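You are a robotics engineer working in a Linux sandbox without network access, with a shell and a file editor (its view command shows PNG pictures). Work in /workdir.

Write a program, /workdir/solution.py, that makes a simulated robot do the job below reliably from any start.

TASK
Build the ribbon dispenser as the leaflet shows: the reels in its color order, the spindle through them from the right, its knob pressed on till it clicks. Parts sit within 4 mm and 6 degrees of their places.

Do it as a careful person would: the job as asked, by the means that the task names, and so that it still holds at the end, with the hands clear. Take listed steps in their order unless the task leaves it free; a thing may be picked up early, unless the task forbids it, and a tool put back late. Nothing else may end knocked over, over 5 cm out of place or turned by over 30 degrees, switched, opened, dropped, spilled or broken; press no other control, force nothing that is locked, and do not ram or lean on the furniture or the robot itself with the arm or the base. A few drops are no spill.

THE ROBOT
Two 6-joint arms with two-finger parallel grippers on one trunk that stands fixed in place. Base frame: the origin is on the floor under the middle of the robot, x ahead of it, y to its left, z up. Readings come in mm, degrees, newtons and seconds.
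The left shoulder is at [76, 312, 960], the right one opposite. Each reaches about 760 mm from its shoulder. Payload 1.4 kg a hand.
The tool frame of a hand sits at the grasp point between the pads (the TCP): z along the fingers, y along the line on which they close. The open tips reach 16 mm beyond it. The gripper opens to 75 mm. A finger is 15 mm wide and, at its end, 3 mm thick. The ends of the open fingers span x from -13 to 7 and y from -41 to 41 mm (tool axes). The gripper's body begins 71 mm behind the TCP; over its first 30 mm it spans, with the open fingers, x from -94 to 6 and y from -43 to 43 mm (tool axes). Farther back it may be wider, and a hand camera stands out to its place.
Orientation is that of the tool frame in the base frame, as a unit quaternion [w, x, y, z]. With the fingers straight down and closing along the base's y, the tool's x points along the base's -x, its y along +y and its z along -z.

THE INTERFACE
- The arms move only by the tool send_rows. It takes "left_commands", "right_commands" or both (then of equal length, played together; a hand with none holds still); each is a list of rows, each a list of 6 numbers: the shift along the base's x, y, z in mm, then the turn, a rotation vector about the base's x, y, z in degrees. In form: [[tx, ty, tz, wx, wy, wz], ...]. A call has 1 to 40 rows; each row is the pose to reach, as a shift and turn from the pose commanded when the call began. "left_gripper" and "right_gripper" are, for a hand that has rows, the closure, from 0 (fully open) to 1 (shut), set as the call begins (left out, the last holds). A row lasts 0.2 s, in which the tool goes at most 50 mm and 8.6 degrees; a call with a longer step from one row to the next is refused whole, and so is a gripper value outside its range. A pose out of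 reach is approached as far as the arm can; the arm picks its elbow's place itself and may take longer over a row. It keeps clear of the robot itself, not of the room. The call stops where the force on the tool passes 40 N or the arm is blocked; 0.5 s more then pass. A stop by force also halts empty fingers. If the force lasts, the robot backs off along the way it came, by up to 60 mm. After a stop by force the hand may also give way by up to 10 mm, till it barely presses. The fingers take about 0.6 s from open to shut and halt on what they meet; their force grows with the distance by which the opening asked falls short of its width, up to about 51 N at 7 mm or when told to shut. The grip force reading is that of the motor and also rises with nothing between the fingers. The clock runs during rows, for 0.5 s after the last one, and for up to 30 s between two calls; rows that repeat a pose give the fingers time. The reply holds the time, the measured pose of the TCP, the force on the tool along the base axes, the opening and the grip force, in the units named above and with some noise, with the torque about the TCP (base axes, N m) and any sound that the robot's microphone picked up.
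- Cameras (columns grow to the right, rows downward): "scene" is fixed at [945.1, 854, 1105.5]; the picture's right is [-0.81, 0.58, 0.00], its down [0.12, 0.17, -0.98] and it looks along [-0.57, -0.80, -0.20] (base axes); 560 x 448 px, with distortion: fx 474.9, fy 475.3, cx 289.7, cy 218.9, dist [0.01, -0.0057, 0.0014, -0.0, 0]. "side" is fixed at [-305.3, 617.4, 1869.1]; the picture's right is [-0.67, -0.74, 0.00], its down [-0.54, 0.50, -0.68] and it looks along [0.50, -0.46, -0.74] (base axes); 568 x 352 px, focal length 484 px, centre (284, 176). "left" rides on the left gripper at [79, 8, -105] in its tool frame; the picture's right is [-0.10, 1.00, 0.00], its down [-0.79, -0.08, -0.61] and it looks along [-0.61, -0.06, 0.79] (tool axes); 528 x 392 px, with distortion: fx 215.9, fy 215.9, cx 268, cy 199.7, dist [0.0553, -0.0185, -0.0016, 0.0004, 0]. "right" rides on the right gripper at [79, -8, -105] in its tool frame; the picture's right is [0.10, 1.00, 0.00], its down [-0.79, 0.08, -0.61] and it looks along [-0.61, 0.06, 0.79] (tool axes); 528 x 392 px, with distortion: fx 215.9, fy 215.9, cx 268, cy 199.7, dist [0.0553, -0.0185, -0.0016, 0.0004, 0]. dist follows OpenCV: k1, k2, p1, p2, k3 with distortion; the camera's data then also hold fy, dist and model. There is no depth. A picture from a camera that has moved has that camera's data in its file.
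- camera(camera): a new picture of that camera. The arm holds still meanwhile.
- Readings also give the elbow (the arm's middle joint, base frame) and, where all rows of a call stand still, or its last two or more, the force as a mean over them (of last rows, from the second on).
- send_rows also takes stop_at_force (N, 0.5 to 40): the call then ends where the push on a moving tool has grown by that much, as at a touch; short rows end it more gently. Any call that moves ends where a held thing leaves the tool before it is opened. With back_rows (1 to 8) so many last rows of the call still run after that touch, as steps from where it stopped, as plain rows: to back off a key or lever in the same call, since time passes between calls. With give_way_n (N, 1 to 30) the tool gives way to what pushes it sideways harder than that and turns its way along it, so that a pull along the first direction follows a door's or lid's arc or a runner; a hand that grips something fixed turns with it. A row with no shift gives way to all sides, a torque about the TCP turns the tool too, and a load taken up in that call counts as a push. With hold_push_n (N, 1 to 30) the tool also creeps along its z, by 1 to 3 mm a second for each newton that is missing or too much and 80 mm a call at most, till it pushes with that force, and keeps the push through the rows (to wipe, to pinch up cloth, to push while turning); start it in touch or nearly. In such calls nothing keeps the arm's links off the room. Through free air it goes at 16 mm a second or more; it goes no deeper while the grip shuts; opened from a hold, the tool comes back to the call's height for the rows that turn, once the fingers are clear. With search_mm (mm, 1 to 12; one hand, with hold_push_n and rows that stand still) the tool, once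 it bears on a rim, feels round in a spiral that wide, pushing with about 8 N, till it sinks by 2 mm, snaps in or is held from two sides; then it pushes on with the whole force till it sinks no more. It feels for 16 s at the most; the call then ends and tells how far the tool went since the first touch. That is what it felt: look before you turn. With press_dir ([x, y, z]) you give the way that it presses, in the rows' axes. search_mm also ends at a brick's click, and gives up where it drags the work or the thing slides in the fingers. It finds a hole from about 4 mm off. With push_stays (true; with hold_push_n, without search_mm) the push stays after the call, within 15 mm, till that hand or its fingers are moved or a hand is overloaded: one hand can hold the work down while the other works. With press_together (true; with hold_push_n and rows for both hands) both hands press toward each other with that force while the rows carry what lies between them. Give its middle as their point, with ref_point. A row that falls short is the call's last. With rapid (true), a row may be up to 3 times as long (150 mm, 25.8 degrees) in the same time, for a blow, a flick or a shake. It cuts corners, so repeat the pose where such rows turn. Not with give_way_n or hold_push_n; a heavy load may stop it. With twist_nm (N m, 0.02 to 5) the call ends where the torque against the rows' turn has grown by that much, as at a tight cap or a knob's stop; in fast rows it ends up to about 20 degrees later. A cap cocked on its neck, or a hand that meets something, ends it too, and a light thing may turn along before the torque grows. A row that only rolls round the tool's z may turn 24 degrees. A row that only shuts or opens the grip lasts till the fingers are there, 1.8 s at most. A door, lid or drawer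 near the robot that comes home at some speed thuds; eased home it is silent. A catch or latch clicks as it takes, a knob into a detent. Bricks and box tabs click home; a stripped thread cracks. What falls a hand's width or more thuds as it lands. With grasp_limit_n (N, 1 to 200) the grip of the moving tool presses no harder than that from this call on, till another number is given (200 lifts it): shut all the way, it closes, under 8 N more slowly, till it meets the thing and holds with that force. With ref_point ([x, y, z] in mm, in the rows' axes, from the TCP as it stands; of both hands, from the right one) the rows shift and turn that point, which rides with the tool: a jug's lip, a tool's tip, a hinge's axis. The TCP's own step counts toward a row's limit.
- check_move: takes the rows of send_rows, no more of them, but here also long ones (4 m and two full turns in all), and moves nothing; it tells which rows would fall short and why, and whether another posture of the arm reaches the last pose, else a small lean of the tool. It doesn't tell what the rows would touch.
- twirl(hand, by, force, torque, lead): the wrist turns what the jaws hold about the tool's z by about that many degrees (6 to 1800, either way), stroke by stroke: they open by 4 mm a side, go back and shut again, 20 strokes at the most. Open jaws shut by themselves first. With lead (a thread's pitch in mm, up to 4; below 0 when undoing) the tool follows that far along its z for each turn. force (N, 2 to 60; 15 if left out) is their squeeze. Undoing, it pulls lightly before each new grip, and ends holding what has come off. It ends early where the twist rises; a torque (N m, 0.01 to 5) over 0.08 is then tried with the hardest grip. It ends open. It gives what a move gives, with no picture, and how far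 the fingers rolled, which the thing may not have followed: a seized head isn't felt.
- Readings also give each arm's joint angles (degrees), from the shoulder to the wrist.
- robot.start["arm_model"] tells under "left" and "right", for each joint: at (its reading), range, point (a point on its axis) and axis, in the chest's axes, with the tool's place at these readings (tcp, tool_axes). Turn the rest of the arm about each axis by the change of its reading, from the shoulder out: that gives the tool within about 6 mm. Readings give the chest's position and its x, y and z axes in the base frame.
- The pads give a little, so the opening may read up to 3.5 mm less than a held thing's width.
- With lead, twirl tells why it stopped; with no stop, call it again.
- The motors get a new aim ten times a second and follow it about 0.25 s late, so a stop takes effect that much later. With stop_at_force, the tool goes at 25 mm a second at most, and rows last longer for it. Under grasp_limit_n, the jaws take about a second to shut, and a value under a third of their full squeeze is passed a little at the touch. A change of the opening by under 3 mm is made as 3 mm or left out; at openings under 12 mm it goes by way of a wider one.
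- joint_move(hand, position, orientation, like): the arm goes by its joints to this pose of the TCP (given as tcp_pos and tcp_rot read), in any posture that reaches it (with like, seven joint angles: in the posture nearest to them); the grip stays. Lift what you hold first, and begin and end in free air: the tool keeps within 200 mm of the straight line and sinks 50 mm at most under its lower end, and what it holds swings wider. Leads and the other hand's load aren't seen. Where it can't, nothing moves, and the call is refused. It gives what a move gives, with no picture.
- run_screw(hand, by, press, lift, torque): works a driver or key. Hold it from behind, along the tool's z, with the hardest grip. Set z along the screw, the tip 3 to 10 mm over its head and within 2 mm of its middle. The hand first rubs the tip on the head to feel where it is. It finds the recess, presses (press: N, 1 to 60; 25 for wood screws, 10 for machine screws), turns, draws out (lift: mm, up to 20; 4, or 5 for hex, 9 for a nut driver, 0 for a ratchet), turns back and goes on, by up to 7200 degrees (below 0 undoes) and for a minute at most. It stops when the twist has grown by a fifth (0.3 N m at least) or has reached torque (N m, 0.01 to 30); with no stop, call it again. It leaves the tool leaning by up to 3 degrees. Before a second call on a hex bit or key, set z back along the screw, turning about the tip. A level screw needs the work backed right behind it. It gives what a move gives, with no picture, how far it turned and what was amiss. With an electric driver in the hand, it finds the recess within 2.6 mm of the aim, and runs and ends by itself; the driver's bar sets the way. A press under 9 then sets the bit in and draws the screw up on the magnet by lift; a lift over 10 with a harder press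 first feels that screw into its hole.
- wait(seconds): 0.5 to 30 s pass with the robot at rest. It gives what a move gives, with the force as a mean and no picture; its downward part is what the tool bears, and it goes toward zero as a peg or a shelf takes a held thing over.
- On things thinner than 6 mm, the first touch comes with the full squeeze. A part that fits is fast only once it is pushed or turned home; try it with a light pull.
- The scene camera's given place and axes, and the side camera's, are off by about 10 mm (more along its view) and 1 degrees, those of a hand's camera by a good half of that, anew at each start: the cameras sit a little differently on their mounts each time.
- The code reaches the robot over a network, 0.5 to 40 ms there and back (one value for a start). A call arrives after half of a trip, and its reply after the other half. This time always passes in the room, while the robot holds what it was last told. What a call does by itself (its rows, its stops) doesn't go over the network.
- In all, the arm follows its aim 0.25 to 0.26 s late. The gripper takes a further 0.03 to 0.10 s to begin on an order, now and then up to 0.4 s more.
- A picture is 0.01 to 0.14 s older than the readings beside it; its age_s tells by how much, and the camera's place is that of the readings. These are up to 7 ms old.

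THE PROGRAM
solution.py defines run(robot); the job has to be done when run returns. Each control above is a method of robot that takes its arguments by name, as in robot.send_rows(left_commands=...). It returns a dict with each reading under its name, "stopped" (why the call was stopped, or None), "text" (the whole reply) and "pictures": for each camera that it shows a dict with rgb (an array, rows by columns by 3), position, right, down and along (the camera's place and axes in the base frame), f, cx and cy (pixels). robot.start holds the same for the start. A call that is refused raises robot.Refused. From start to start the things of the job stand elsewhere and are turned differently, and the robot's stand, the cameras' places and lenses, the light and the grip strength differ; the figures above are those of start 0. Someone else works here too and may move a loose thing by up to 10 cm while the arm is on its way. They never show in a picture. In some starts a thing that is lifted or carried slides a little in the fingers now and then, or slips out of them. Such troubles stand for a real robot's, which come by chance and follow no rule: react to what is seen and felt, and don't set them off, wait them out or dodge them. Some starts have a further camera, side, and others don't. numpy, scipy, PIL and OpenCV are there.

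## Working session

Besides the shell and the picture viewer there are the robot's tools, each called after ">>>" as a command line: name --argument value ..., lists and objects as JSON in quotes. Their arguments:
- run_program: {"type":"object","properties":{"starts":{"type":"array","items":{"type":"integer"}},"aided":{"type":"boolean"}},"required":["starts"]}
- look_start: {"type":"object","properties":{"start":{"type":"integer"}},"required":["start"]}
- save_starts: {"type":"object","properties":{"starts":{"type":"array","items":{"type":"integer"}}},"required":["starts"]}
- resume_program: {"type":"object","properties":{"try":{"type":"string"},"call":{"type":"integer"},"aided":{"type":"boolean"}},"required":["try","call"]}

Start 0 reads:
t: 0.0
left_tcp_pos: [242.5, 478.8, 974.4]
left_tcp_rot: [-0.016, -0.006, 1.0, -0.001]
left_contact_force: [-0.1, 0.1, -0.3]
left_torque: [0.02, 0.01, 0.01]
left_opening: 75.0
left_finger_force: 0.1
left_joint angles: [-37.8, 5.0, 0.0, 101.0, 75.5, 91.0, -37.1]
left_elbow: [94.1, 326.1, 1222.9]
right_tcp_pos: [277.8, -442.4, 1023.9]
right_tcp_rot: [-0.004, 0.006, 1.0, -0.001]
right_contact_force: [0.1, -0.6, -0.1]
right_torque: [-0.01, -0.01, -0.01]
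right_opening: 75.0
right_finger_force: 0.0
right_joint angles: [-28.4, 6.8, 0.0, 87.4, 86.2, 90.4, -27.8]
right_elbow: [105.1, -324.0, 1222.1]
chest position: [0.0, 0.0, 959.9]
chest axes: [[1.0, 0.0, 0.0], [0.0, 1.0, 0.0], [0.0, 0.0, 1.0]]
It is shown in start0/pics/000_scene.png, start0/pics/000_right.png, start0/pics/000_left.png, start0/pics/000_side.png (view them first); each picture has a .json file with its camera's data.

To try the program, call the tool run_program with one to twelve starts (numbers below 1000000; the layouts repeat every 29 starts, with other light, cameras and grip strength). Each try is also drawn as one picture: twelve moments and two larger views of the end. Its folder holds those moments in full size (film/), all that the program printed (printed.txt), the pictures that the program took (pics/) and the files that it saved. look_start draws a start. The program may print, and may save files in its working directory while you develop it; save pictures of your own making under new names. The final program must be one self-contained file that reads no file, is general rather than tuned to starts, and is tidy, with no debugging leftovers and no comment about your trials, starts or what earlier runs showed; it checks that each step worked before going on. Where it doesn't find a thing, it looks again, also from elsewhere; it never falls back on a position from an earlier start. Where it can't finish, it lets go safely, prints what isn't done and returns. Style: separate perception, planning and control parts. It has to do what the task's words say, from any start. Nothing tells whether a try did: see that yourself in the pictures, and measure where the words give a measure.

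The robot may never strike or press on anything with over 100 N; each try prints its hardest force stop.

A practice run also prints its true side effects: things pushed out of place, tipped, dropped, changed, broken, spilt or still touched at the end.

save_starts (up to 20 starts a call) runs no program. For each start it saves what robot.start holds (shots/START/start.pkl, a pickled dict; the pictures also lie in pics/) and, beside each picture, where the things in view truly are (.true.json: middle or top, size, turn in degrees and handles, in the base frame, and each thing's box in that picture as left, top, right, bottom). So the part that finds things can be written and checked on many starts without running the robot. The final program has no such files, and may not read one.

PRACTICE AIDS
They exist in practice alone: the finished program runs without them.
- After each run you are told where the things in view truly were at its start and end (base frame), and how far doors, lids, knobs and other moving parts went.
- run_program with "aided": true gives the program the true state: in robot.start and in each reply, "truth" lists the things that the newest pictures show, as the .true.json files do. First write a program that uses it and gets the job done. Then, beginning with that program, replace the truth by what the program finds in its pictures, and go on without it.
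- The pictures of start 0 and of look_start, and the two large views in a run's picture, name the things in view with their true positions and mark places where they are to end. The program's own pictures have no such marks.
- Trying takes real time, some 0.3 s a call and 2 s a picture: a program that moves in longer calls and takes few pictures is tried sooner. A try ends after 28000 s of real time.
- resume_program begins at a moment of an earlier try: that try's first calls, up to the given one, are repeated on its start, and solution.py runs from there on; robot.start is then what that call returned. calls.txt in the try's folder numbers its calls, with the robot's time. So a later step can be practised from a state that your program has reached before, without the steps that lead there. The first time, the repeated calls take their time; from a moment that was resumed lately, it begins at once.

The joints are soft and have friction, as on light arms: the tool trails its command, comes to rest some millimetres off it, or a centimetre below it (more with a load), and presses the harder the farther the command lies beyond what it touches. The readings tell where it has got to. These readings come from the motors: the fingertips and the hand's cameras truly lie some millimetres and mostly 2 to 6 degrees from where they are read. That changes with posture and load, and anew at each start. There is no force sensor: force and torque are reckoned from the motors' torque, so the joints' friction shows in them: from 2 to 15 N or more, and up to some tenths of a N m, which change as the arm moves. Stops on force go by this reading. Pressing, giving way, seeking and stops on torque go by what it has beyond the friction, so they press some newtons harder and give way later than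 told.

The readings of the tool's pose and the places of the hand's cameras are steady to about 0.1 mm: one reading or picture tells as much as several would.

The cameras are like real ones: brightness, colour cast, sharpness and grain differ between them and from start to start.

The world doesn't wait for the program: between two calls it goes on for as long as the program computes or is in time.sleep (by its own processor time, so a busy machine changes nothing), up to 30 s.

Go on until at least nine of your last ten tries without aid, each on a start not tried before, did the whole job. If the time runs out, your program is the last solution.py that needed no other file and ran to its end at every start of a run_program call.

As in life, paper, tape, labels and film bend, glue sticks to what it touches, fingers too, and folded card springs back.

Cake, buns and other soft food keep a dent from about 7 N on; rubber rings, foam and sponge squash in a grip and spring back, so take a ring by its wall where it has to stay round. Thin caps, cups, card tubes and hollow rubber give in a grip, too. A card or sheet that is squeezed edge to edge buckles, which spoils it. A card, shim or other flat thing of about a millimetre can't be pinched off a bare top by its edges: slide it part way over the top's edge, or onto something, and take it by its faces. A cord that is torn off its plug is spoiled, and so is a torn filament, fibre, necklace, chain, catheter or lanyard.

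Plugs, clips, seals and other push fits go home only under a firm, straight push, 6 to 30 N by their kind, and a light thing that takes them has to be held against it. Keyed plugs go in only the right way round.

```bash
cd /workdir; ls -laR . | head -50; cat start0/pics/*.json; nproc; free -g; python3 -c "import numpy, scipy, cv2, PIL; print(numpy.__version__, scipy.__version__, cv2.__version__, PIL.__version__)"; python3 --version
```

```text
.:
total 16
drwxr-xr-x  4 agent agent 4096 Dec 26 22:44 .
drwxr-xr-x 22 root  root  4096 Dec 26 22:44 ..
drwxr-xr-x  2 agent agent 4096 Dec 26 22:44 pics
drwxr-xr-x  3 agent agent 4096 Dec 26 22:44 start0

./pics:
total 8
drwxr-xr-x 2 agent agent 4096 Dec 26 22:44 .
drwxr-xr-x 4 agent agent 4096 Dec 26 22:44 ..

./start0:
total 12
drwxr-xr-x 3 agent agent 4096 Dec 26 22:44 .
drwxr-xr-x 4 agent agent 4096 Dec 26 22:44 ..
drwxr-xr-x 2 agent agent 4096 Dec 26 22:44 pics

./start0/pics:
total 1300
drwxr-xr-x 2 agent agent   4096 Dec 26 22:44 .
drwxr-xr-x 3 agent agent   4096 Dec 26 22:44 ..
-rw-r--r-- 1 agent agent    276 Jan  1  1970 000_left.json
-rw-r--r-- 1 agent agent 307303 Jan  1  1970 000_left.png
-rw-r--r-- 1 agent agent    276 Jan  1  1970 000_right.json
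-rw-r--r-- 1 agent agent 286973 Jan  1  1970 000_right.png
-rw-r--r-- 1 agent agent    269 Jan  1  1970 000_scene.json
-rw-r--r-- 1 agent agent 394716 Jan  1  1970 000_scene.png
-rw-r--r-- 1 agent agent    198 Jan  1  1970 000_side.json
-rw-r--r-- 1 agent agent 305225 Jan  1  1970 000_side.png
{"position": [165.9, 486.1, 1081.7], "right": [0.0866, 0.9962, -0.005], "down": [0.8077, -0.0673, 0.5857], "along": [0.5831, -0.0548, -0.8105], "f": 215.9, "cx": 268.0, "cy": 199.7, "fy": 215.9, "dist": [0.0553, -0.0185, -0.0016, 0.0004, 0], "model": "radial", "age_s": 0.026}{"position": [200.8, -449.8, 1129.7], "right": [-0.0849, 0.9964, -0.002], "down": [0.7949, 0.0689, 0.6028], "along": [0.6008, 0.0496, -0.7979], "f": 215.9, "cx": 268.0, "cy": 199.7, "fy": 215.9, "dist": [0.0553, -0.0185, -0.0016, 0.0004, 0], "model": "radial", "age_s": 0.026}{"position": [945.1, 854.0, 1105.5], "right": [-0.8123, 0.5832, 0.0], "down": [0.1191, 0.1658, -0.9789], "along": [-0.571, -0.7952, -0.2041], "f": 474.9, "cx": 289.7, "cy": 218.9, "fy": 475.3, "dist": [0.01, -0.0057, 0.0014, -0.0, 0], "model": "radial", "age_s": 0.107}{"position": [-305.3, 617.4, 1869.1], "right": [-0.6744, -0.7384, 0.0], "down": [-0.5437, 0.4966, -0.6766], "along": [0.4996, -0.4563, -0.7364], "f": 483.6, "cx": 284.0, "cy": 176.0, "age_s": 0.075}2
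               total        used        free      shared  buff/cache   available
Mem:               3           0           3           0           0           3
Swap:              0           0           0
2.3.5 1.16.1 4.12.0 12.3.0
Python 3.13.15
```

View /workdir/start0/pics/000_scene.png

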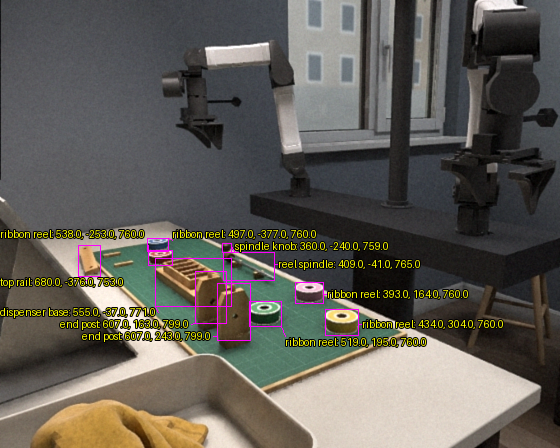

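View /workdir/start0/pics/000_right.png

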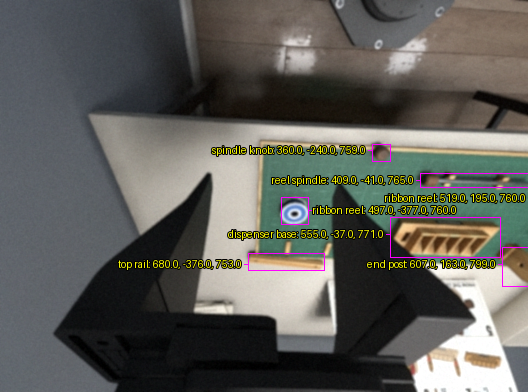

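View /workdir/start0/pics/000_left.png

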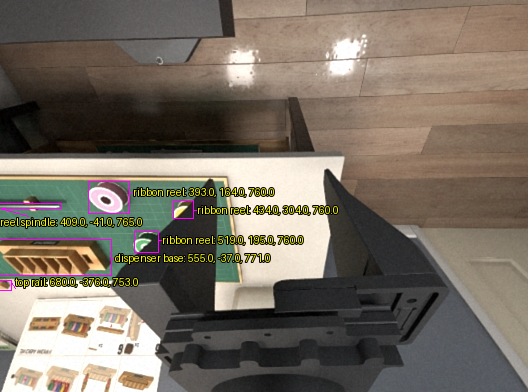

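View /workdir/start0/pics/000_side.png

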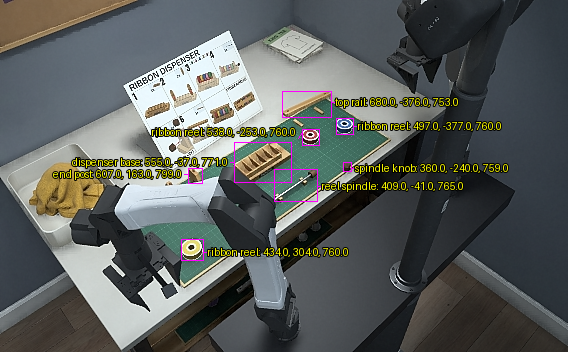

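>>> save_starts --starts '[0,1,2,3,4,5,6,7,8,9,10,11,12,13,14,15,16,17,18,19]'

```text
shots/0: start.pkl, pics/000_scene.true.json, pics/000_right.true.json, pics/000_left.true.json, pics/000_side.true.json
shots/1: start.pkl, pics/000_scene.true.json, pics/000_right.true.json, pics/000_left.true.json, pics/000_side.true.json
shots/2: start.pkl, pics/000_scene.true.json, pics/000_right.true.json, pics/000_left.true.json, pics/000_side.true.json
shots/3: start.pkl, pics/000_scene.true.json, pics/000_right.true.json, pics/000_left.true.json, pics/000_side.true.json
shots/4: start.pkl, pics/000_scene.true.json, pics/000_right.true.json, pics/000_left.true.json, pics/000_side.true.json
shots/5: start.pkl, pics/000_scene.true.json, pics/000_right.true.json, pics/000_left.true.json, pics/000_side.true.json
shots/6: start.pkl, pics/000_scene.true.json, pics/000_right.true.json, pics/000_left.true.json, pics/000_side.true.json
shots/7: start.pkl, pics/000_scene.true.json, pics/000_right.true.json, pics/000_left.true.json, pics/000_side.true.json
shots/8: start.pkl, pics/000_scene.true.json, pics/000_right.true.json, pics/000_left.true.json, pics/000_side.true.json
shots/9: start.pkl, pics/000_scene.true.json, pics/000_right.true.json, pics/000_left.true.json, pics/000_side.true.json
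shots/10: start.pkl, pics/000_scene.true.json, pics/000_right.true.json, pics/000_left.true.json, pics/000_side.true.json
shots/11: start.pkl, pics/000_scene.true.json, pics/000_right.true.json, pics/000_left.true.json, pics/000_side.true.json
shots/12: start.pkl, pics/000_scene.true.json, pics/000_right.true.json, pics/000_left.true.json, pics/000_side.true.json
shots/13: start.pkl, pics/000_scene.true.json, pics/000_right.true.json, pics/000_left.true.json, pics/000_side.true.json
shots/14: start.pkl, pics/000_scene.true.json, pics/000_right.true.json, pics/000_left.true.json, pics/000_side.true.json
shots/15: start.pkl, pics/000_scene.true.json, pics/000_right.true.json, pics/000_left.true.json, pics/000_side.true.json
shots/16: start.pkl, pics/000_scene.true.json, pics/000_right.true.json, pics/000_left.true.json, pics/000_side.true.json
shots/17: start.pkl, pics/000_scene.true.json, pics/000_right.true.json, pics/000_left.true.json, pics/000_side.true.json
shots/18: start.pkl, pics/000_scene.true.json, pics/000_right.true.json, pics/000_left.true.json, pics/000_side.true.json
shots/19: start.pkl, pics/000_scene.true.json, pics/000_right.true.json, pics/000_left.true.json, pics/000_side.true.json
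```

>>> look_start --start 1

```text
t: 0.0
left_tcp_pos: [203.0, 520.2, 974.2]
left_tcp_rot: [-0.003, -0.008, 1.0, -0.001]
left_contact_force: [0.1, 0.1, 0.0]
left_torque: [0.01, 0.02, 0.02]
left_opening: 75.1
left_finger_force: 0.0
left_joint angles: [-49.6, 4.0, 0.0, 101.8, 74.4, 90.2, -48.7]
left_elbow: [84.9, 329.1, 1223.0]
right_tcp_pos: [272.5, -14.7, 978.7]
right_tcp_rot: [0.009, -0.011, 1.0, 0.005]
right_contact_force: [0.7, -0.9, 0.1]
right_torque: [0.01, -0.03, 0.0]
right_opening: 75.1
right_finger_force: 0.0
right_joint angles: [48.3, 24.3, 0.0, 75.2, 79.5, 90.4, 47.1]
right_elbow: [146.0, -204.2, 1200.9]
chest position: [0.1, 0.1, 960.0]
chest axes: [[1.0, 0.0004, 0.0], [-0.0004, 1.0, 0.0], [0.0, 0.0, 1.0]]
pictures: runs/002_start1/pics/000_scene.png, runs/002_start1/pics/000_right.png, runs/002_start1/pics/000_left.png, runs/002_start1/pics/000_side.png
```

```bash
cd /workdir; ls shots/0 shots/0/pics; cat shots/0/pics/000_scene.true.json; echo; cat shots/0/pics/000_side.true.json; echo; python3 -c "
import pickle
d=pickle.load(open('shots/0/start.pkl','rb'))
for k,v in d.items():
    if k=='pictures':
        for c,p in v.items(): print(c,{kk:(vv if kk!='rgb' else vv.shape) for kk,vv in p.items()})
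    else: print(k,v)
"
```

```text
shots/0:
pics
start.pkl

shots/0/pics:
000_left.json
000_left.png
000_left.true.json
000_right.json
000_right.png
000_right.true.json
000_scene.json
000_scene.png
000_scene.true.json
000_side.json
000_side.png
000_side.true.json
{"time_s": 0.0, "things": [{"name": "dispenser base", "centre": [555.0, -37.0, 771.0], "size": [210.0, 80.0, 44.0], "yaw": -91.0, "tilt": 0, "foot_top_z": [749.0, 793.0], "box": [155, 258, 231, 306]}, {"name": "end post", "centre": [607.0, 163.0, 799.0], "size": [12.0, 52.0, 100.0], "yaw": -91.0, "tilt": 0, "foot_top_z": [749.0, 849.0], "box": [195, 271, 226, 323]}, {"name": "end post", "centre": [607.0, 243.0, 799.0], "size": [12.0, 52.0, 100.0], "yaw": -91.0, "tilt": 0, "foot_top_z": [749.0, 849.0], "box": [217, 283, 250, 340]}, {"name": "ribbon reel", "centre": [538.0, -253.0, 760.0], "size": [56.0, 56.0, 22.0], "yaw": -142.0, "tilt": 0, "foot_top_z": [749.0, 771.0], "box": [148, 250, 172, 265]}, {"name": "ribbon reel", "centre": [434.0, 304.0, 760.0], "size": [56.0, 56.0, 22.0], "yaw": -18.0, "tilt": 0, "foot_top_z": [749.0, 771.0], "box": [325, 309, 358, 335]}, {"name": "ribbon reel", "centre": [497.0, -377.0, 760.0], "size": [56.0, 56.0, 22.0], "yaw": -14.0, "tilt": 0, "foot_top_z": [749.0, 771.0], "box": [147, 238, 168, 251]}, {"name": "ribbon reel", "centre": [393.0, 164.0, 760.0], "size": [56.0, 56.0, 22.0], "yaw": 178.0, "tilt": 0, "foot_top_z": [749.0, 771.0], "box": [295, 282, 323, 303]}, {"name": "ribbon reel", "centre": [519.0, 195.0, 760.0], "size": [56.0, 56.0, 22.0], "yaw": 43.0, "tilt": 0, "foot_top_z": [749.0, 771.0], "box": [249, 301, 281, 326]}, {"name": "reel spindle", "centre": [409.0, -41.0, 765.0], "size": [24.0, 24.0, 209.0], "yaw": 179.0, "tilt": 90, "foot_top_z": [751.0, 779.0], "box":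 [223, 252, 274, 280]}, {"name": "top rail", "centre": [680.0, -376.0, 753.0], "size": [200.0, 30.0, 12.0], "yaw": 81.0, "tilt": 14, "foot_top_z": [740.0, 766.0], "box": [78, 245, 100, 276]}, {"name": "spindle knob", "centre": [360.0, -240.0, 759.0], "size": [24.0, 23.0, 20.0], "yaw": -75.0, "tilt": 0, "foot_top_z": [749.0, 769.0], "box": [222, 243, 231, 252]}]}
{"time_s": 0.0, "things": [{"name": "dispenser base", "centre": [555.0, -37.0, 771.0], "size": [210.0, 80.0, 44.0], "yaw": -91.0, "tilt": 0, "foot_top_z": [749.0, 793.0], "box": [234, 142, 291, 182]}, {"name": "end post", "centre": [607.0, 163.0, 799.0], "size": [12.0, 52.0, 100.0], "yaw": -91.0, "tilt": 0, "foot_top_z": [749.0, 849.0], "box": [188, 168, 202, 183]}, {"name": "end post", "centre": [607.0, 243.0, 799.0], "size": [12.0, 52.0, 100.0], "yaw": -91.0, "tilt": 0, "foot_top_z": [749.0, 849.0]}, {"name": "ribbon reel", "centre": [538.0, -253.0, 760.0], "size": [56.0, 56.0, 22.0], "yaw": -142.0, "tilt": 0, "foot_top_z": [749.0, 771.0], "box": [302, 129, 319, 145]}, {"name": "ribbon reel", "centre": [434.0, 304.0, 760.0], "size": [56.0, 56.0, 22.0], "yaw": -18.0, "tilt": 0, "foot_top_z": [749.0, 771.0], "box": [181, 239, 203, 260]}, {"name": "ribbon reel", "centre": [497.0, -377.0, 760.0], "size": [56.0, 56.0, 22.0], "yaw": -14.0, "tilt": 0, "foot_top_z": [749.0, 771.0], "box": [336, 118, 353, 134]}, {"name": "ribbon reel", "centre": [393.0, 164.0, 760.0], "size": [56.0, 56.0, 22.0], "yaw": 178.0, "tilt": 0, "foot_top_z": [749.0, 771.0]}, {"name": "ribbon reel", "centre": [519.0, 195.0, 760.0], "size": [56.0, 56.0, 22.0], "yaw": 43.0, "tilt": 0, "foot_top_z": [749.0, 771.0]}, {"name": "reel spindle", "centre": [409.0, -41.0, 765.0], "size": [24.0, 24.0, 209.0], "yaw": 179.0, "tilt": 90, "foot_top_z": [751.0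, 779.0], "box": [274, 169, 317, 201]}, {"name": "top rail", "centre": [680.0, -376.0, 753.0], "size": [200.0, 30.0, 12.0], "yaw": 81.0, "tilt": 14, "foot_top_z": [740.0, 766.0], "box": [282, 91, 331, 117]}, {"name": "spindle knob", "centre": [360.0, -240.0, 759.0], "size": [24.0, 23.0, 20.0], "yaw": -75.0, "tilt": 0, "foot_top_z": [749.0, 769.0], "box": [343, 162, 351, 171]}]}
stopped None
text t: 0.0
left_tcp_pos: [242.5, 478.8, 974.4]
left_tcp_rot: [-0.016, -0.006, 1.0, -0.001]
left_contact_force: [-0.1, 0.1, -0.3]
left_torque: [0.02, 0.01, 0.01]
left_opening: 75.0
left_finger_force: 0.1
left_joint angles: [-37.8, 5.0, 0.0, 101.0, 75.5, 91.0, -37.1]
left_elbow: [94.1, 326.1, 1222.9]
right_tcp_pos: [277.8, -442.4, 1023.9]
right_tcp_rot: [-0.004, 0.006, 1.0, -0.001]
right_contact_force: [0.1, -0.6, -0.1]
right_torque: [-0.01, -0.01, -0.01]
right_opening: 75.0
right_finger_force: 0.0
right_joint angles: [-28.4, 6.8, 0.0, 87.4, 86.2, 90.4, -27.8]
right_elbow: [105.1, -324.0, 1222.1]
chest position: [0.0, 0.0, 959.9]
chest axes: [[1.0, 0.0, 0.0], [0.0, 1.0, 0.0], [0.0, 0.0, 1.0]]
t 0.0
left_tcp_pos [242.5, 478.8, 974.4]
left_tcp_rot [-0.016, -0.006, 1.0, -0.001]
left_contact_force [-0.1, 0.1, -0.3]
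left_torque [0.02, 0.01, 0.01]
left_opening 75.0
left_finger_force 0.1
left_joint angles [-37.8, 5.0, 0.0, 101.0, 75.5, 91.0, -37.1]
left_elbow [94.1, 326.1, 1222.9]
right_tcp_pos [277.8, -442.4, 1023.9]
right_tcp_rot [-0.004, 0.006, 1.0, -0.001]
right_contact_force [0.1, -0.6, -0.1]
right_torque [-0.01, -0.01, -0.01]
right_opening 75.0
right_finger_force 0.0
right_joint angles [-28.4, 6.8, 0.0, 87.4, 86.2, 90.4, -27.8]
right_elbow [105.1, -324.0, 1222.1]
chest position [0.0, 0.0, 959.9]
chest axes [[1.0, 0.0, 0.0], [0.0, 1.0, 0.0], [0.0, 0.0, 1.0]]
scene {'position': array([ 945.1,  854. , 1105.5]), 'right': array([-0.8123,  0.5832,  0.    ]), 'down': array([ 0.1191,  0.1658, -0.9789]), 'along': array([-0.571 , -0.7952, -0.2041]), 'f': 474.9, 'cx': 289.7, 'cy': 218.9, 'fy': 475.3, 'dist': array([ 0.01  , -0.0057,  0.0014, -0.    ,  0.    ]), 'model': 'radial', 'age_s': 0.107, 'rgb': (448, 560, 3)}
right {'position': array([ 200.8, -449.8, 1129.7]), 'right': array([-0.0849,  0.9964, -0.002 ]), 'down': array([0.7949, 0.0689, 0.6028]), 'along': array([ 0.6008,  0.0496, -0.7979]), 'f': 215.9, 'cx': 268.0, 'cy': 199.7, 'fy': 215.9, 'dist': array([ 0.0553, -0.0185, -0.0016,  0.0004,  0.    ]), 'model': 'radial', 'age_s': 0.026, 'rgb': (392, 528, 3)}
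left {'position': array([ 165.9,  486.1, 1081.7]), 'right': array([ 0.0866,  0.9962, -0.005 ]), 'down': array([ 0.8077, -0.0673,  0.5857]), 'along': array([ 0.5831, -0.0548, -0.8105]), 'f': 215.9, 'cx': 268.0, 'cy': 199.7, 'fy': 215.9, 'dist': array([ 0.0553, -0.0185, -0.0016,  0.0004,  0.    ]), 'model': 'radial', 'age_s': 0.026, 'rgb': (392, 528, 3)}
side {'position': array([-305.3,  617.4, 1869.1]), 'right': array([-0.6744, -0.7384,  0.    ]), 'down': array([-0.5437,  0.4966, -0.6766]), 'along': array([ 0.4996, -0.4563, -0.7364]), 'f': 483.6, 'cx': 284.0, 'cy': 176.0, 'age_s': 0.075, 'rgb': (352, 568, 3)}
arm_model {'left': {'at': [-37.82, 4.99, 0.0, 100.99, 75.48, 91.02, -37.14], 'range': [[-148.0, 173.0], [-88.0, 118.0], [0.0, 0.0], [2.0, 175.0], [-88.0, 88.0], [2.0, 178.0], [-118.0, 118.0]], 'point': [[60.0, 300.0, -40.9], [75.8, 312.2, 0.0], [75.8, 312.2, 0.0], [94.0, 326.3, 263.0], [293.1, 480.9, 253.2], [322.7, 504.0, 178.2], [290.5, 479.7, 143.9]], 'axis': [[0.0, 0.0, -1.0], [-0.6132, 0.7899, 0.0], [0.0, 0.0, 0.0], [-0.6132, 0.7899, 0.0], [-0.6132, 0.7899, 0.0], [0.7897, 0.613, -0.0257], [0.0311, 0.0017, 0.9995]], 'slides': [False, False, False, False, False, False, False], 'tcp': [242.4, 478.9, 14.4], 'tool_axes': [[-0.9994, -0.0117, 0.0311], [-0.0118, 0.9999, -0.0014], [-0.0311, -0.0017, -0.9995]]}, 'right': {'at': [-28.42, 6.82, 0.0, 87.43, 86.16, 90.38, -27.76], 'range': [[-148.0, 173.0], [-88.0, 118.0], [0.0, 0.0], [2.0, 175.0], [-88.0, 88.0], [2.0, 178.0], [-118.0, 118.0]], 'point': [[60.0, -300.0, -40.9], [77.6, -309.5, 0.0], [77.6, -309.5, 0.0], [105.2, -324.4, 262.1], [324.0, -442.8, 303.8], [358.2, -461.4, 229.5], [323.2, -442.6, 194.5]], 'axis': [[0.0, 0.0, 1.0], [0.4759, 0.8795, 0.0], [0.0, 0.0, 0.0], [0.4759, 0.8795, 0.0], [0.4759, 0.8795, 0.0], [-0.8795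, 0.4758, 0.0071], [-0.0094, -0.0024, -1.0]], 'slides': [False, False, False, False, False, False, False], 'tcp': [277.9, -442.5, 63.9], 'tool_axes': [[-0.9999, 0.0114, 0.0094], [0.0114, 0.9999, -0.0025], [-0.0094, -0.0024, -1.0]]}}
```

View /workdir/runs/002_start1/pics/000_side.png

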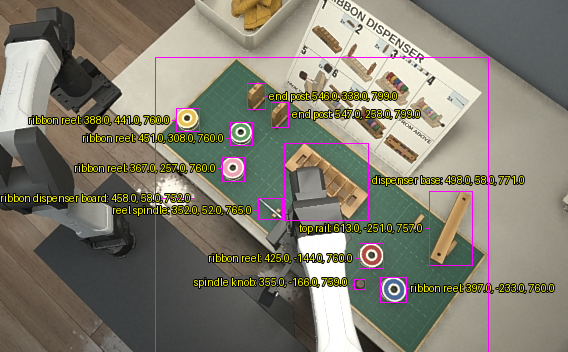

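View /workdir/runs/002_start1/pics/000_right.png

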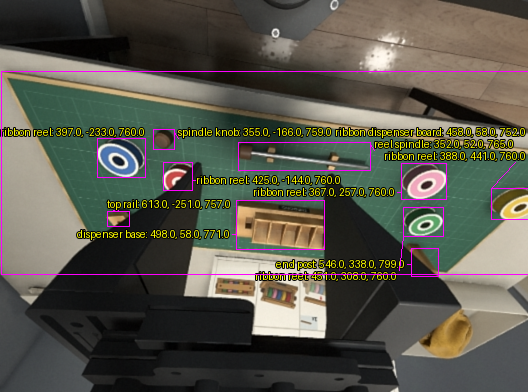

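```bash
cd /workdir; mkdir -p dev view; cat > dev/tab.py <<'E'
import json,glob,sys
for s in range(29):
    T={}
    fs=glob.glob(f'shots/{s}/pics/*.true.json')
    if not fs: continue
    for f in fs:
        for t in json.load(open(f))['things']:
            T[(t['name'],tuple(t['centre']))]=t
    print('==',s,len(fs))
    for k in sorted(T):
        t=T[k]; print('   ',t['name'],t['centre'],t['size'],t['yaw'],t['tilt'],t['foot_top_z'], {a:b for a,b in t.items() if a not in('name','centre','size','yaw','tilt','foot_top_z','box')} or '')
E
python3 dev/tab.py | head -120
python3 -c "
from PIL import Image
im=Image.open('shots/1/pics/000_side.png').crop((280,0,520,190)); im.resize((im.width*5,im.height*5),Image.BICUBIC).save('view/a.png')
im=Image.open('shots/0/pics/000_scene.png').crop((60,220,400,380)); im.resize((im.width*4,im.height*4),Image.BICUBIC).save('view/b.png')
"
```

```text
== 0 4
    dispenser base [555.0, -37.0, 771.0] [210.0, 80.0, 44.0] -91.0 0 [749.0, 793.0] 
    end post [607.0, 163.0, 799.0] [12.0, 52.0, 100.0] -91.0 0 [749.0, 849.0] 
    end post [607.0, 243.0, 799.0] [12.0, 52.0, 100.0] -91.0 0 [749.0, 849.0] 
    reel spindle [409.0, -41.0, 765.0] [24.0, 24.0, 209.0] 179.0 90 [751.0, 779.0] 
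    ribbon reel [393.0, 164.0, 760.0] [56.0, 56.0, 22.0] 178.0 0 [749.0, 771.0] 
    ribbon reel [434.0, 304.0, 760.0] [56.0, 56.0, 22.0] -18.0 0 [749.0, 771.0] 
    ribbon reel [497.0, -377.0, 760.0] [56.0, 56.0, 22.0] -14.0 0 [749.0, 771.0] 
    ribbon reel [519.0, 195.0, 760.0] [56.0, 56.0, 22.0] 43.0 0 [749.0, 771.0] 
    ribbon reel [538.0, -253.0, 760.0] [56.0, 56.0, 22.0] -142.0 0 [749.0, 771.0] 
    spindle knob [360.0, -240.0, 759.0] [24.0, 23.0, 20.0] -75.0 0 [749.0, 769.0] 
    top rail [680.0, -376.0, 753.0] [200.0, 30.0, 12.0] 81.0 14 [740.0, 766.0] 
== 1 4
    dispenser base [498.0, 58.0, 771.0] [210.0, 80.0, 44.0] -90.0 0 [749.0, 793.0] 
    end post [546.0, 338.0, 799.0] [12.0, 52.0, 100.0] -90.0 0 [749.0, 849.0] 
    end post [547.0, 258.0, 799.0] [12.0, 52.0, 100.0] -90.0 0 [749.0, 849.0] 
    reel spindle [352.0, 52.0, 765.0] [24.0, 24.0, 209.0] -180.0 90 [751.0, 779.0] 
    ribbon dispenser board [458.0, 58.0, 752.0] [840.0, 320.0, 25.0] -90.0 0 [740.0, 765.0] 
    ribbon reel [367.0, 257.0, 760.0] [56.0, 56.0, 22.0] -159.0 0 [749.0, 771.0] 
    ribbon reel [388.0, 441.0, 760.0] [56.0, 56.0, 22.0] -34.0 0 [749.0, 771.0] 
    ribbon reel [397.0, -233.0, 760.0] [56.0, 56.0, 22.0] -151.0 0 [749.0, 771.0] 
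    ribbon reel [425.0, -144.0, 760.0] [56.0, 56.0, 22.0] -65.0 0 [749.0, 771.0] 
    ribbon reel [451.0, 308.0, 760.0] [56.0, 56.0, 22.0] -122.0 0 [749.0, 771.0] 
    spindle knob [355.0, -166.0, 759.0] [24.0, 23.0, 20.0] 127.0 0 [749.0, 769.0] 
    top rail [613.0, -251.0, 757.0] [200.0, 30.0, 12.0] -169.0 6 [740.0, 773.0] 
== 2 4
    dispenser base [555.0, 10.0, 771.0] [210.0, 80.0, 44.0] -90.0 0 [749.0, 793.0] 
    end post [605.0, 210.0, 799.0] [12.0, 52.0, 100.0] -90.0 0 [749.0, 849.0] 
    end post [605.0, 290.0, 799.0] [12.0, 52.0, 100.0] -90.0 0 [749.0, 849.0] 
    reel spindle [409.0, 5.0, 765.0] [24.0, 24.0, 209.0] -180.0 90 [751.0, 779.0] 
    ribbon dispenser board [515.0, 10.0, 752.0] [840.0, 320.0, 25.0] -90.0 0 [740.0, 765.0] 
    ribbon reel [425.0, 310.0, 760.0] [56.0, 56.0, 22.0] 127.0 0 [749.0, 771.0] 
    ribbon reel [468.0, 180.0, 760.0] [56.0, 56.0, 22.0] 177.0 0 [749.0, 771.0] 
    ribbon reel [499.0, -164.0, 760.0] [56.0, 56.0, 22.0] 103.0 0 [749.0, 771.0] 
    ribbon reel [510.0, 260.0, 760.0] [56.0, 56.0, 22.0] -122.0 0 [749.0, 771.0] 
    ribbon reel [518.0, -268.0, 760.0] [56.0, 56.0, 22.0] -125.0 0 [749.0, 771.0] 
    spindle knob [429.0, -200.0, 759.0] [24.0, 23.0, 20.0] 107.0 0 [749.0, 769.0] 
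    top rail [712.0, -310.0, 753.0] [200.0, 30.0, 12.0] -15.0 4 [740.0, 765.0] 
== 3 4
    dispenser base [450.0, 60.0, 771.0] [210.0, 80.0, 44.0] -89.0 0 [749.0, 793.0] 
    end post [498.0, 261.0, 799.0] [12.0, 52.0, 100.0] -89.0 0 [749.0, 849.0] 
    end post [498.0, 341.0, 799.0] [12.0, 52.0, 100.0] -89.0 0 [749.0, 849.0] 
    reel spindle [305.0, 53.0, 765.0] [24.0, 24.0, 209.0] -179.0 90 [751.0, 779.0] 
    ribbon dispenser board [410.0, 60.0, 752.0] [840.0, 320.0, 25.0] -89.0 0 [740.0, 765.0] 
    ribbon reel [318.0, 373.0, 760.0] [56.0, 56.0, 22.0] -102.0 0 [749.0, 771.0] 
    ribbon reel [348.0, 218.0, 760.0] [56.0, 56.0, 22.0] 66.0 0 [749.0, 771.0] 
    ribbon reel [381.0, -146.0, 760.0] [56.0, 56.0, 22.0] 167.0 0 [749.0, 771.0] 
    ribbon reel [395.0, -340.0, 760.0] [56.0, 56.0, 22.0] -80.0 0 [749.0, 771.0] 
    ribbon reel [403.0, 310.0, 760.0] [56.0, 56.0, 22.0] -121.0 0 [749.0, 771.0] 
    spindle knob [268.0, -233.0, 759.0] [24.0, 23.0, 20.0] -18.0 0 [749.0, 769.0] 
    top rail [513.0, -271.0, 763.0] [200.0, 30.0, 12.0] 86.0 0 [757.0, 769.0] 
== 4 4
    dispenser base [455.0, -40.0, 771.0] [210.0, 80.0, 44.0] -90.0 0 [749.0, 793.0] 
    end post [505.0, 160.0, 799.0] [12.0, 52.0, 100.0] -90.0 0 [749.0, 849.0] 
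    end post [505.0, 240.0, 799.0] [12.0, 52.0, 100.0] -90.0 0 [749.0, 849.0] 
    reel spindle [309.0, -45.0, 765.0] [24.0, 24.0, 209.0] -180.0 90 [751.0, 779.0] 
    ribbon dispenser board [415.0, -40.0, 752.0] [840.0, 320.0, 25.0] -90.0 0 [740.0, 765.0] 
    ribbon reel [325.0, 160.0, 760.0] [56.0, 56.0, 22.0] -159.0 0 [749.0, 771.0] 
    ribbon reel [354.0, 330.0, 760.0] [56.0, 56.0, 22.0] 29.0 0 [749.0, 771.0] 
    ribbon reel [421.0, 189.0, 760.0] [56.0, 56.0, 22.0] 112.0 0 [749.0, 771.0] 
    ribbon reel [423.0, -390.0, 760.0] [56.0, 56.0, 22.0] -61.0 0 [749.0, 771.0] 
    ribbon reel [449.0, -210.0, 760.0] [56.0, 56.0, 22.0] -136.0 0 [749.0, 771.0] 
    spindle knob [334.0, -283.0, 759.0] [24.0, 23.0, 20.0] 90.0 0 [749.0, 769.0] 
    top rail [549.0, -350.0, 761.0] [200.0, 30.0, 12.0] 70.0 4 [749.0, 774.0] 
== 5 4
    dispenser base [455.0, 10.0, 771.0] [210.0, 80.0, 44.0] -90.0 0 [749.0, 793.0] 
    end post [505.0, 210.0, 799.0] [12.0, 52.0, 100.0] -90.0 0 [749.0, 849.0] 
    end post [505.0, 290.0, 799.0] [12.0, 52.0, 100.0] -90.0 0 [749.0, 849.0] 
    reel spindle [309.0, 5.0, 765.0] [24.0, 24.0, 209.0] -180.0 90 [751.0, 779.0] 
    ribbon dispenser board [415.0, 10.0, 752.0] [840.0, 320.0, 25.0] -90.0 0 [740.0, 765.0] 
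    ribbon reel [299.0, 225.0, 760.0] [56.0, 56.0, 22.0] 7.0 0 [749.0, 771.0] 
    ribbon reel [341.0, 388.0, 760.0] [56.0, 56.0, 22.0] -65.0 0 [749.0, 771.0] 
    ribbon reel [398.0, -378.0, 760.0] [56.0, 56.0, 22.0] 34.0 0 [749.0, 771.0] 
    ribbon reel [403.0, -187.0, 760.0] [56.0, 56.0, 22.0] 33.0 0 [749.0, 771.0] 
    ribbon reel [410.0, 260.0, 760.0] [56.0, 56.0, 22.0] -122.0 0 [749.0, 771.0] 
    spindle knob [278.0, -223.0, 759.0] [24.0, 23.0, 20.0] -18.0 0 [749.0, 769.0] 
    top rail [586.0, -310.0, 758.0] [200.0, 30.0, 12.0] -172.0 14 [740.0, 775.0] 
== 6 4
    dispenser base [501.0, -133.0, 771.0] [210.0, 80.0, 44.0] -90.0 0 [749.0, 793.0] 
    end post [551.0, 67.0, 799.0] [12.0, 52.0, 100.0] -90.0 0 [749.0, 849.0] 
    end post [551.0, 147.0, 799.0] [12.0, 52.0, 100.0] -90.0 0 [749.0, 849.0] 
    reel spindle [355.0, -138.0, 765.0] [24.0, 24.0, 209.0] 180.0 90 [751.0, 779.0] 
    ribbon dispenser board [461.0, -133.0, 752.0] [840.0, 320.0, 25.0] -90.0 0 [740.0, 765.0] 
    ribbon reel [367.0, 31.0, 760.0] [56.0, 56.0, 22.0] 28.0 0 [749.0, 771.0] 
    ribbon reel [412.0, 205.0, 760.0] [56.0, 56.0, 22.0] -108.0 0 [749.0, 771.0] 
    ribbon reel [456.0, 117.0, 760.0] [56.0, 56.0, 22.0] -122.0 0 [749.0, 771.0] 
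    ribbon reel [504.0, -511.0, 760.0] [56.0, 56.0, 22.0] 65.0 0 [749.0, 771.0] 
    ribbon reel [529.0, -317.0, 760.0] [56.0, 56.0, 22.0] 47.0 0 [749.0, 771.0] 
    spindle knob [376.0, -406.0, 759.0] [24.0, 23.0, 20.0] -155.0 0 [749.0, 769.0] 
    top rail [639.0, -478.0, 752.0] [200.0, 30.0, 12.0] 105.0 9 [740.0, 764.0] 
== 7 4
    dispenser base [509.0, -48.0, 771.0] [210.0, 80.0, 44.0] -91.0 0 [749.0, 793.0] 
    end post [561.0, 152.0, 799.0] [12.0, 52.0, 100.0] -91.0 0 [749.0, 849.0] 
    end post [562.0, 232.0, 799.0] [12.0, 52.0, 100.0] -91.0 0 [749.0, 849.0] 
    reel spindle [363.0, -52.0, 765.0] [24.0, 24.0, 209.0] 179.0 90 [751.0, 779.0] 
    ribbon dispenser board [469.0, -47.0, 752.0] [840.0, 320.0, 25.0] -91.0 0 [740.0, 765.0] 
    ribbon reel [331.0, 127.0, 760.0] [56.0, 56.0, 22.0] -122.0 0 [749.0, 771.0] 
    ribbon reel [410.0, 245.0, 760.0] [56.0, 56.0, 22.0] 93.0 0 [749.0, 771.0] 
    ribbon reel [466.0, -267.0, 760.0] [56.0, 56.0, 22.0] 89.0 0 [749.0, 771.0] 
    ribbon reel [466.0, 169.0, 760.0] [56.0, 56.0, 22.0] 86.0 0 [749.0, 771.0] 
    ribbon reel [495.0, -438.0, 760.0] [56.0, 56.0, 22.0] 150.0 0 [749.0, 771.0] 
    spindle knob [375.0, -377.0, 759.0] [24.0, 23.0, 20.0] 124.0 0 [749.0, 769.0] 
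    top rail [620.0, -325.0, 755.0] [200.0, 30.0, 12.0] 8.0 0 [749.0, 761.0] 
== 8 4
    dispenser base [610.0, -91.0, 771.0] [210.0, 80.0, 44.0] -90.0 0 [749.0, 793.0] 
    end post [658.0, 190.0, 799.0] [12.0, 52.0, 100.0] -90.0 0 [749.0, 849.0] 
    end post [659.0, 110.0, 799.0] [12.0, 52.0, 100.0] -90.0 0 [749.0, 849.0] 
    reel spindle [465.0, -97.0, 765.0] [24.0, 24.0, 209.0] -180.0 90 [751.0, 779.0] 
    ribbon reel [439.0, 111.0, 760.0] [56.0, 56.0, 22.0] -124.0 0 [749.0, 771.0] 
    ribbon reel [475.0, 256.0, 760.0] [56.0, 56.0, 22.0] 52.0 0 [749.0, 771.0] 
    ribbon reel [500.0, -479.0, 760.0] [56.0, 56.0, 22.0] 177.0 0 [749.0, 771.0] 
    ribbon reel [535.0, -290.0, 760.0] [56.0, 56.0, 22.0] -133.0 0 [749.0, 771.0] 
    ribbon reel [563.0, 159.0, 760.0] [56.0, 56.0, 22.0] -122.0 0 [749.0, 771.0] 
    spindle knob [455.0, -343.0, 759.0] [24.0, 23.0, 20.0] -135.0 0 [749.0, 769.0] 
    top rail [723.0, -242.0, 755.0] [200.0, 30.0, 12.0] -83.0 0 [749.0, 761.0] 
== 9 4
    dispenser base [555.0, -140.0, 771.0] [210.0, 80.0, 44.0] -90.0 0 [749.0, 793.0] 
    end post [605.0, 60.0, 799.0] [12.0, 52.0, 100.0] -90.0 0 [749.0, 849.0] 
    end post [605.0, 140.0, 799.0] [12.0, 52.0, 100.0] -90.0 0 [749.0, 849.0] 
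    reel spindle [409.0, -145.0, 765.0] [24.0, 24.0, 209.0] -180.0 90 [751.0, 779.0] Exception ignored on flushing sys.stdout:
BrokenPipeError: [Errno 32] Broken pipe
```

View /workdir/view/a.png

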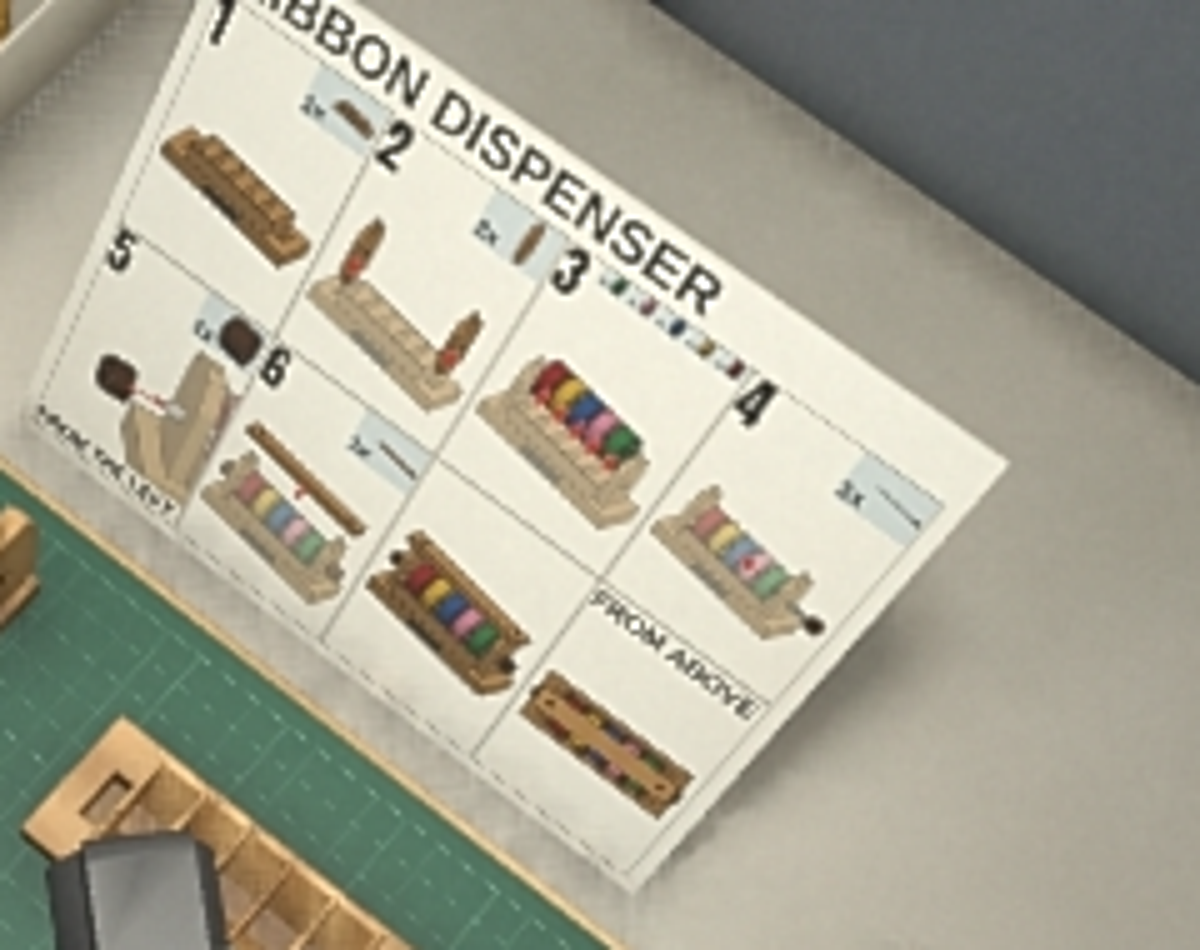

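View /workdir/view/b.png

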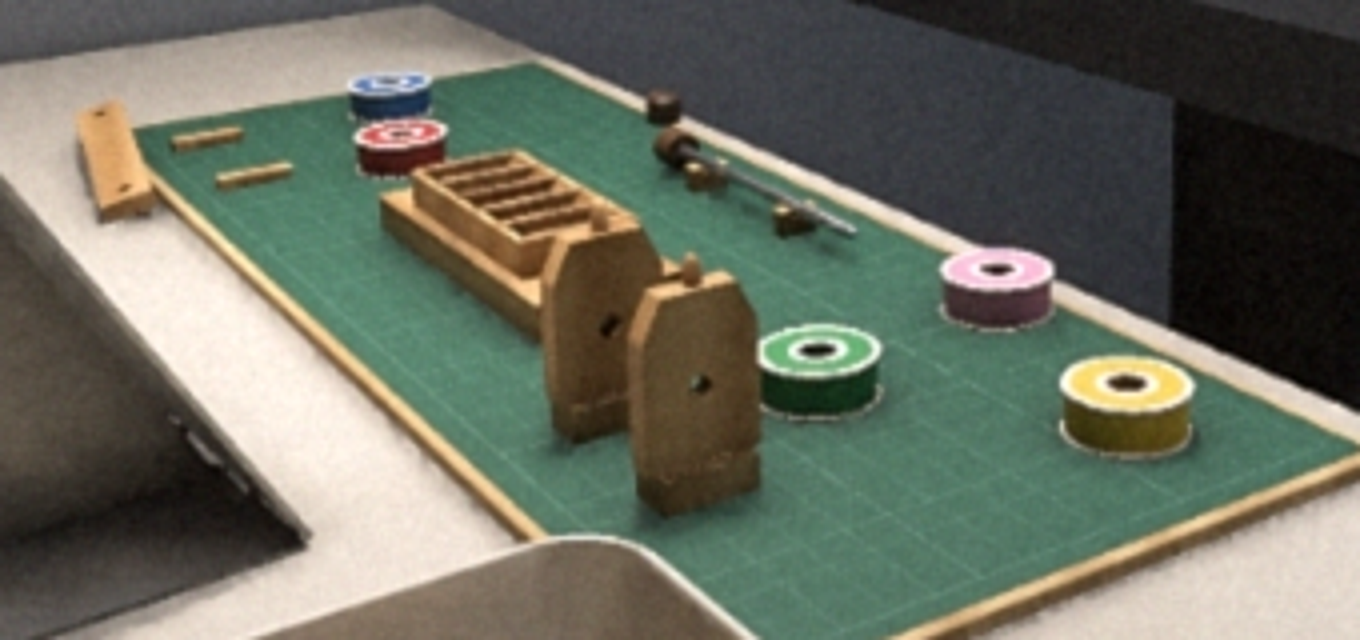

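>>> save_starts --starts '[20,21,22,23,24,25,26,27,28]'

```text
shots/20: start.pkl, pics/000_scene.true.json, pics/000_right.true.json, pics/000_left.true.json, pics/000_side.true.json
shots/21: start.pkl, pics/000_scene.true.json, pics/000_right.true.json, pics/000_left.true.json, pics/000_side.true.json
shots/22: start.pkl, pics/000_scene.true.json, pics/000_right.true.json, pics/000_left.true.json, pics/000_side.true.json
shots/23: start.pkl, pics/000_scene.true.json, pics/000_right.true.json, pics/000_left.true.json, pics/000_side.true.json
shots/24: start.pkl, pics/000_scene.true.json, pics/000_right.true.json, pics/000_left.true.json, pics/000_side.true.json
shots/25: start.pkl, pics/000_scene.true.json, pics/000_right.true.json, pics/000_left.true.json, pics/000_side.true.json
shots/26: start.pkl, pics/000_scene.true.json, pics/000_right.true.json, pics/000_left.true.json, pics/000_side.true.json
shots/27: start.pkl, pics/000_scene.true.json, pics/000_right.true.json, pics/000_left.true.json, pics/000_side.true.json
shots/28: start.pkl, pics/000_scene.true.json, pics/000_right.true.json, pics/000_left.true.json, pics/000_side.true.json
```

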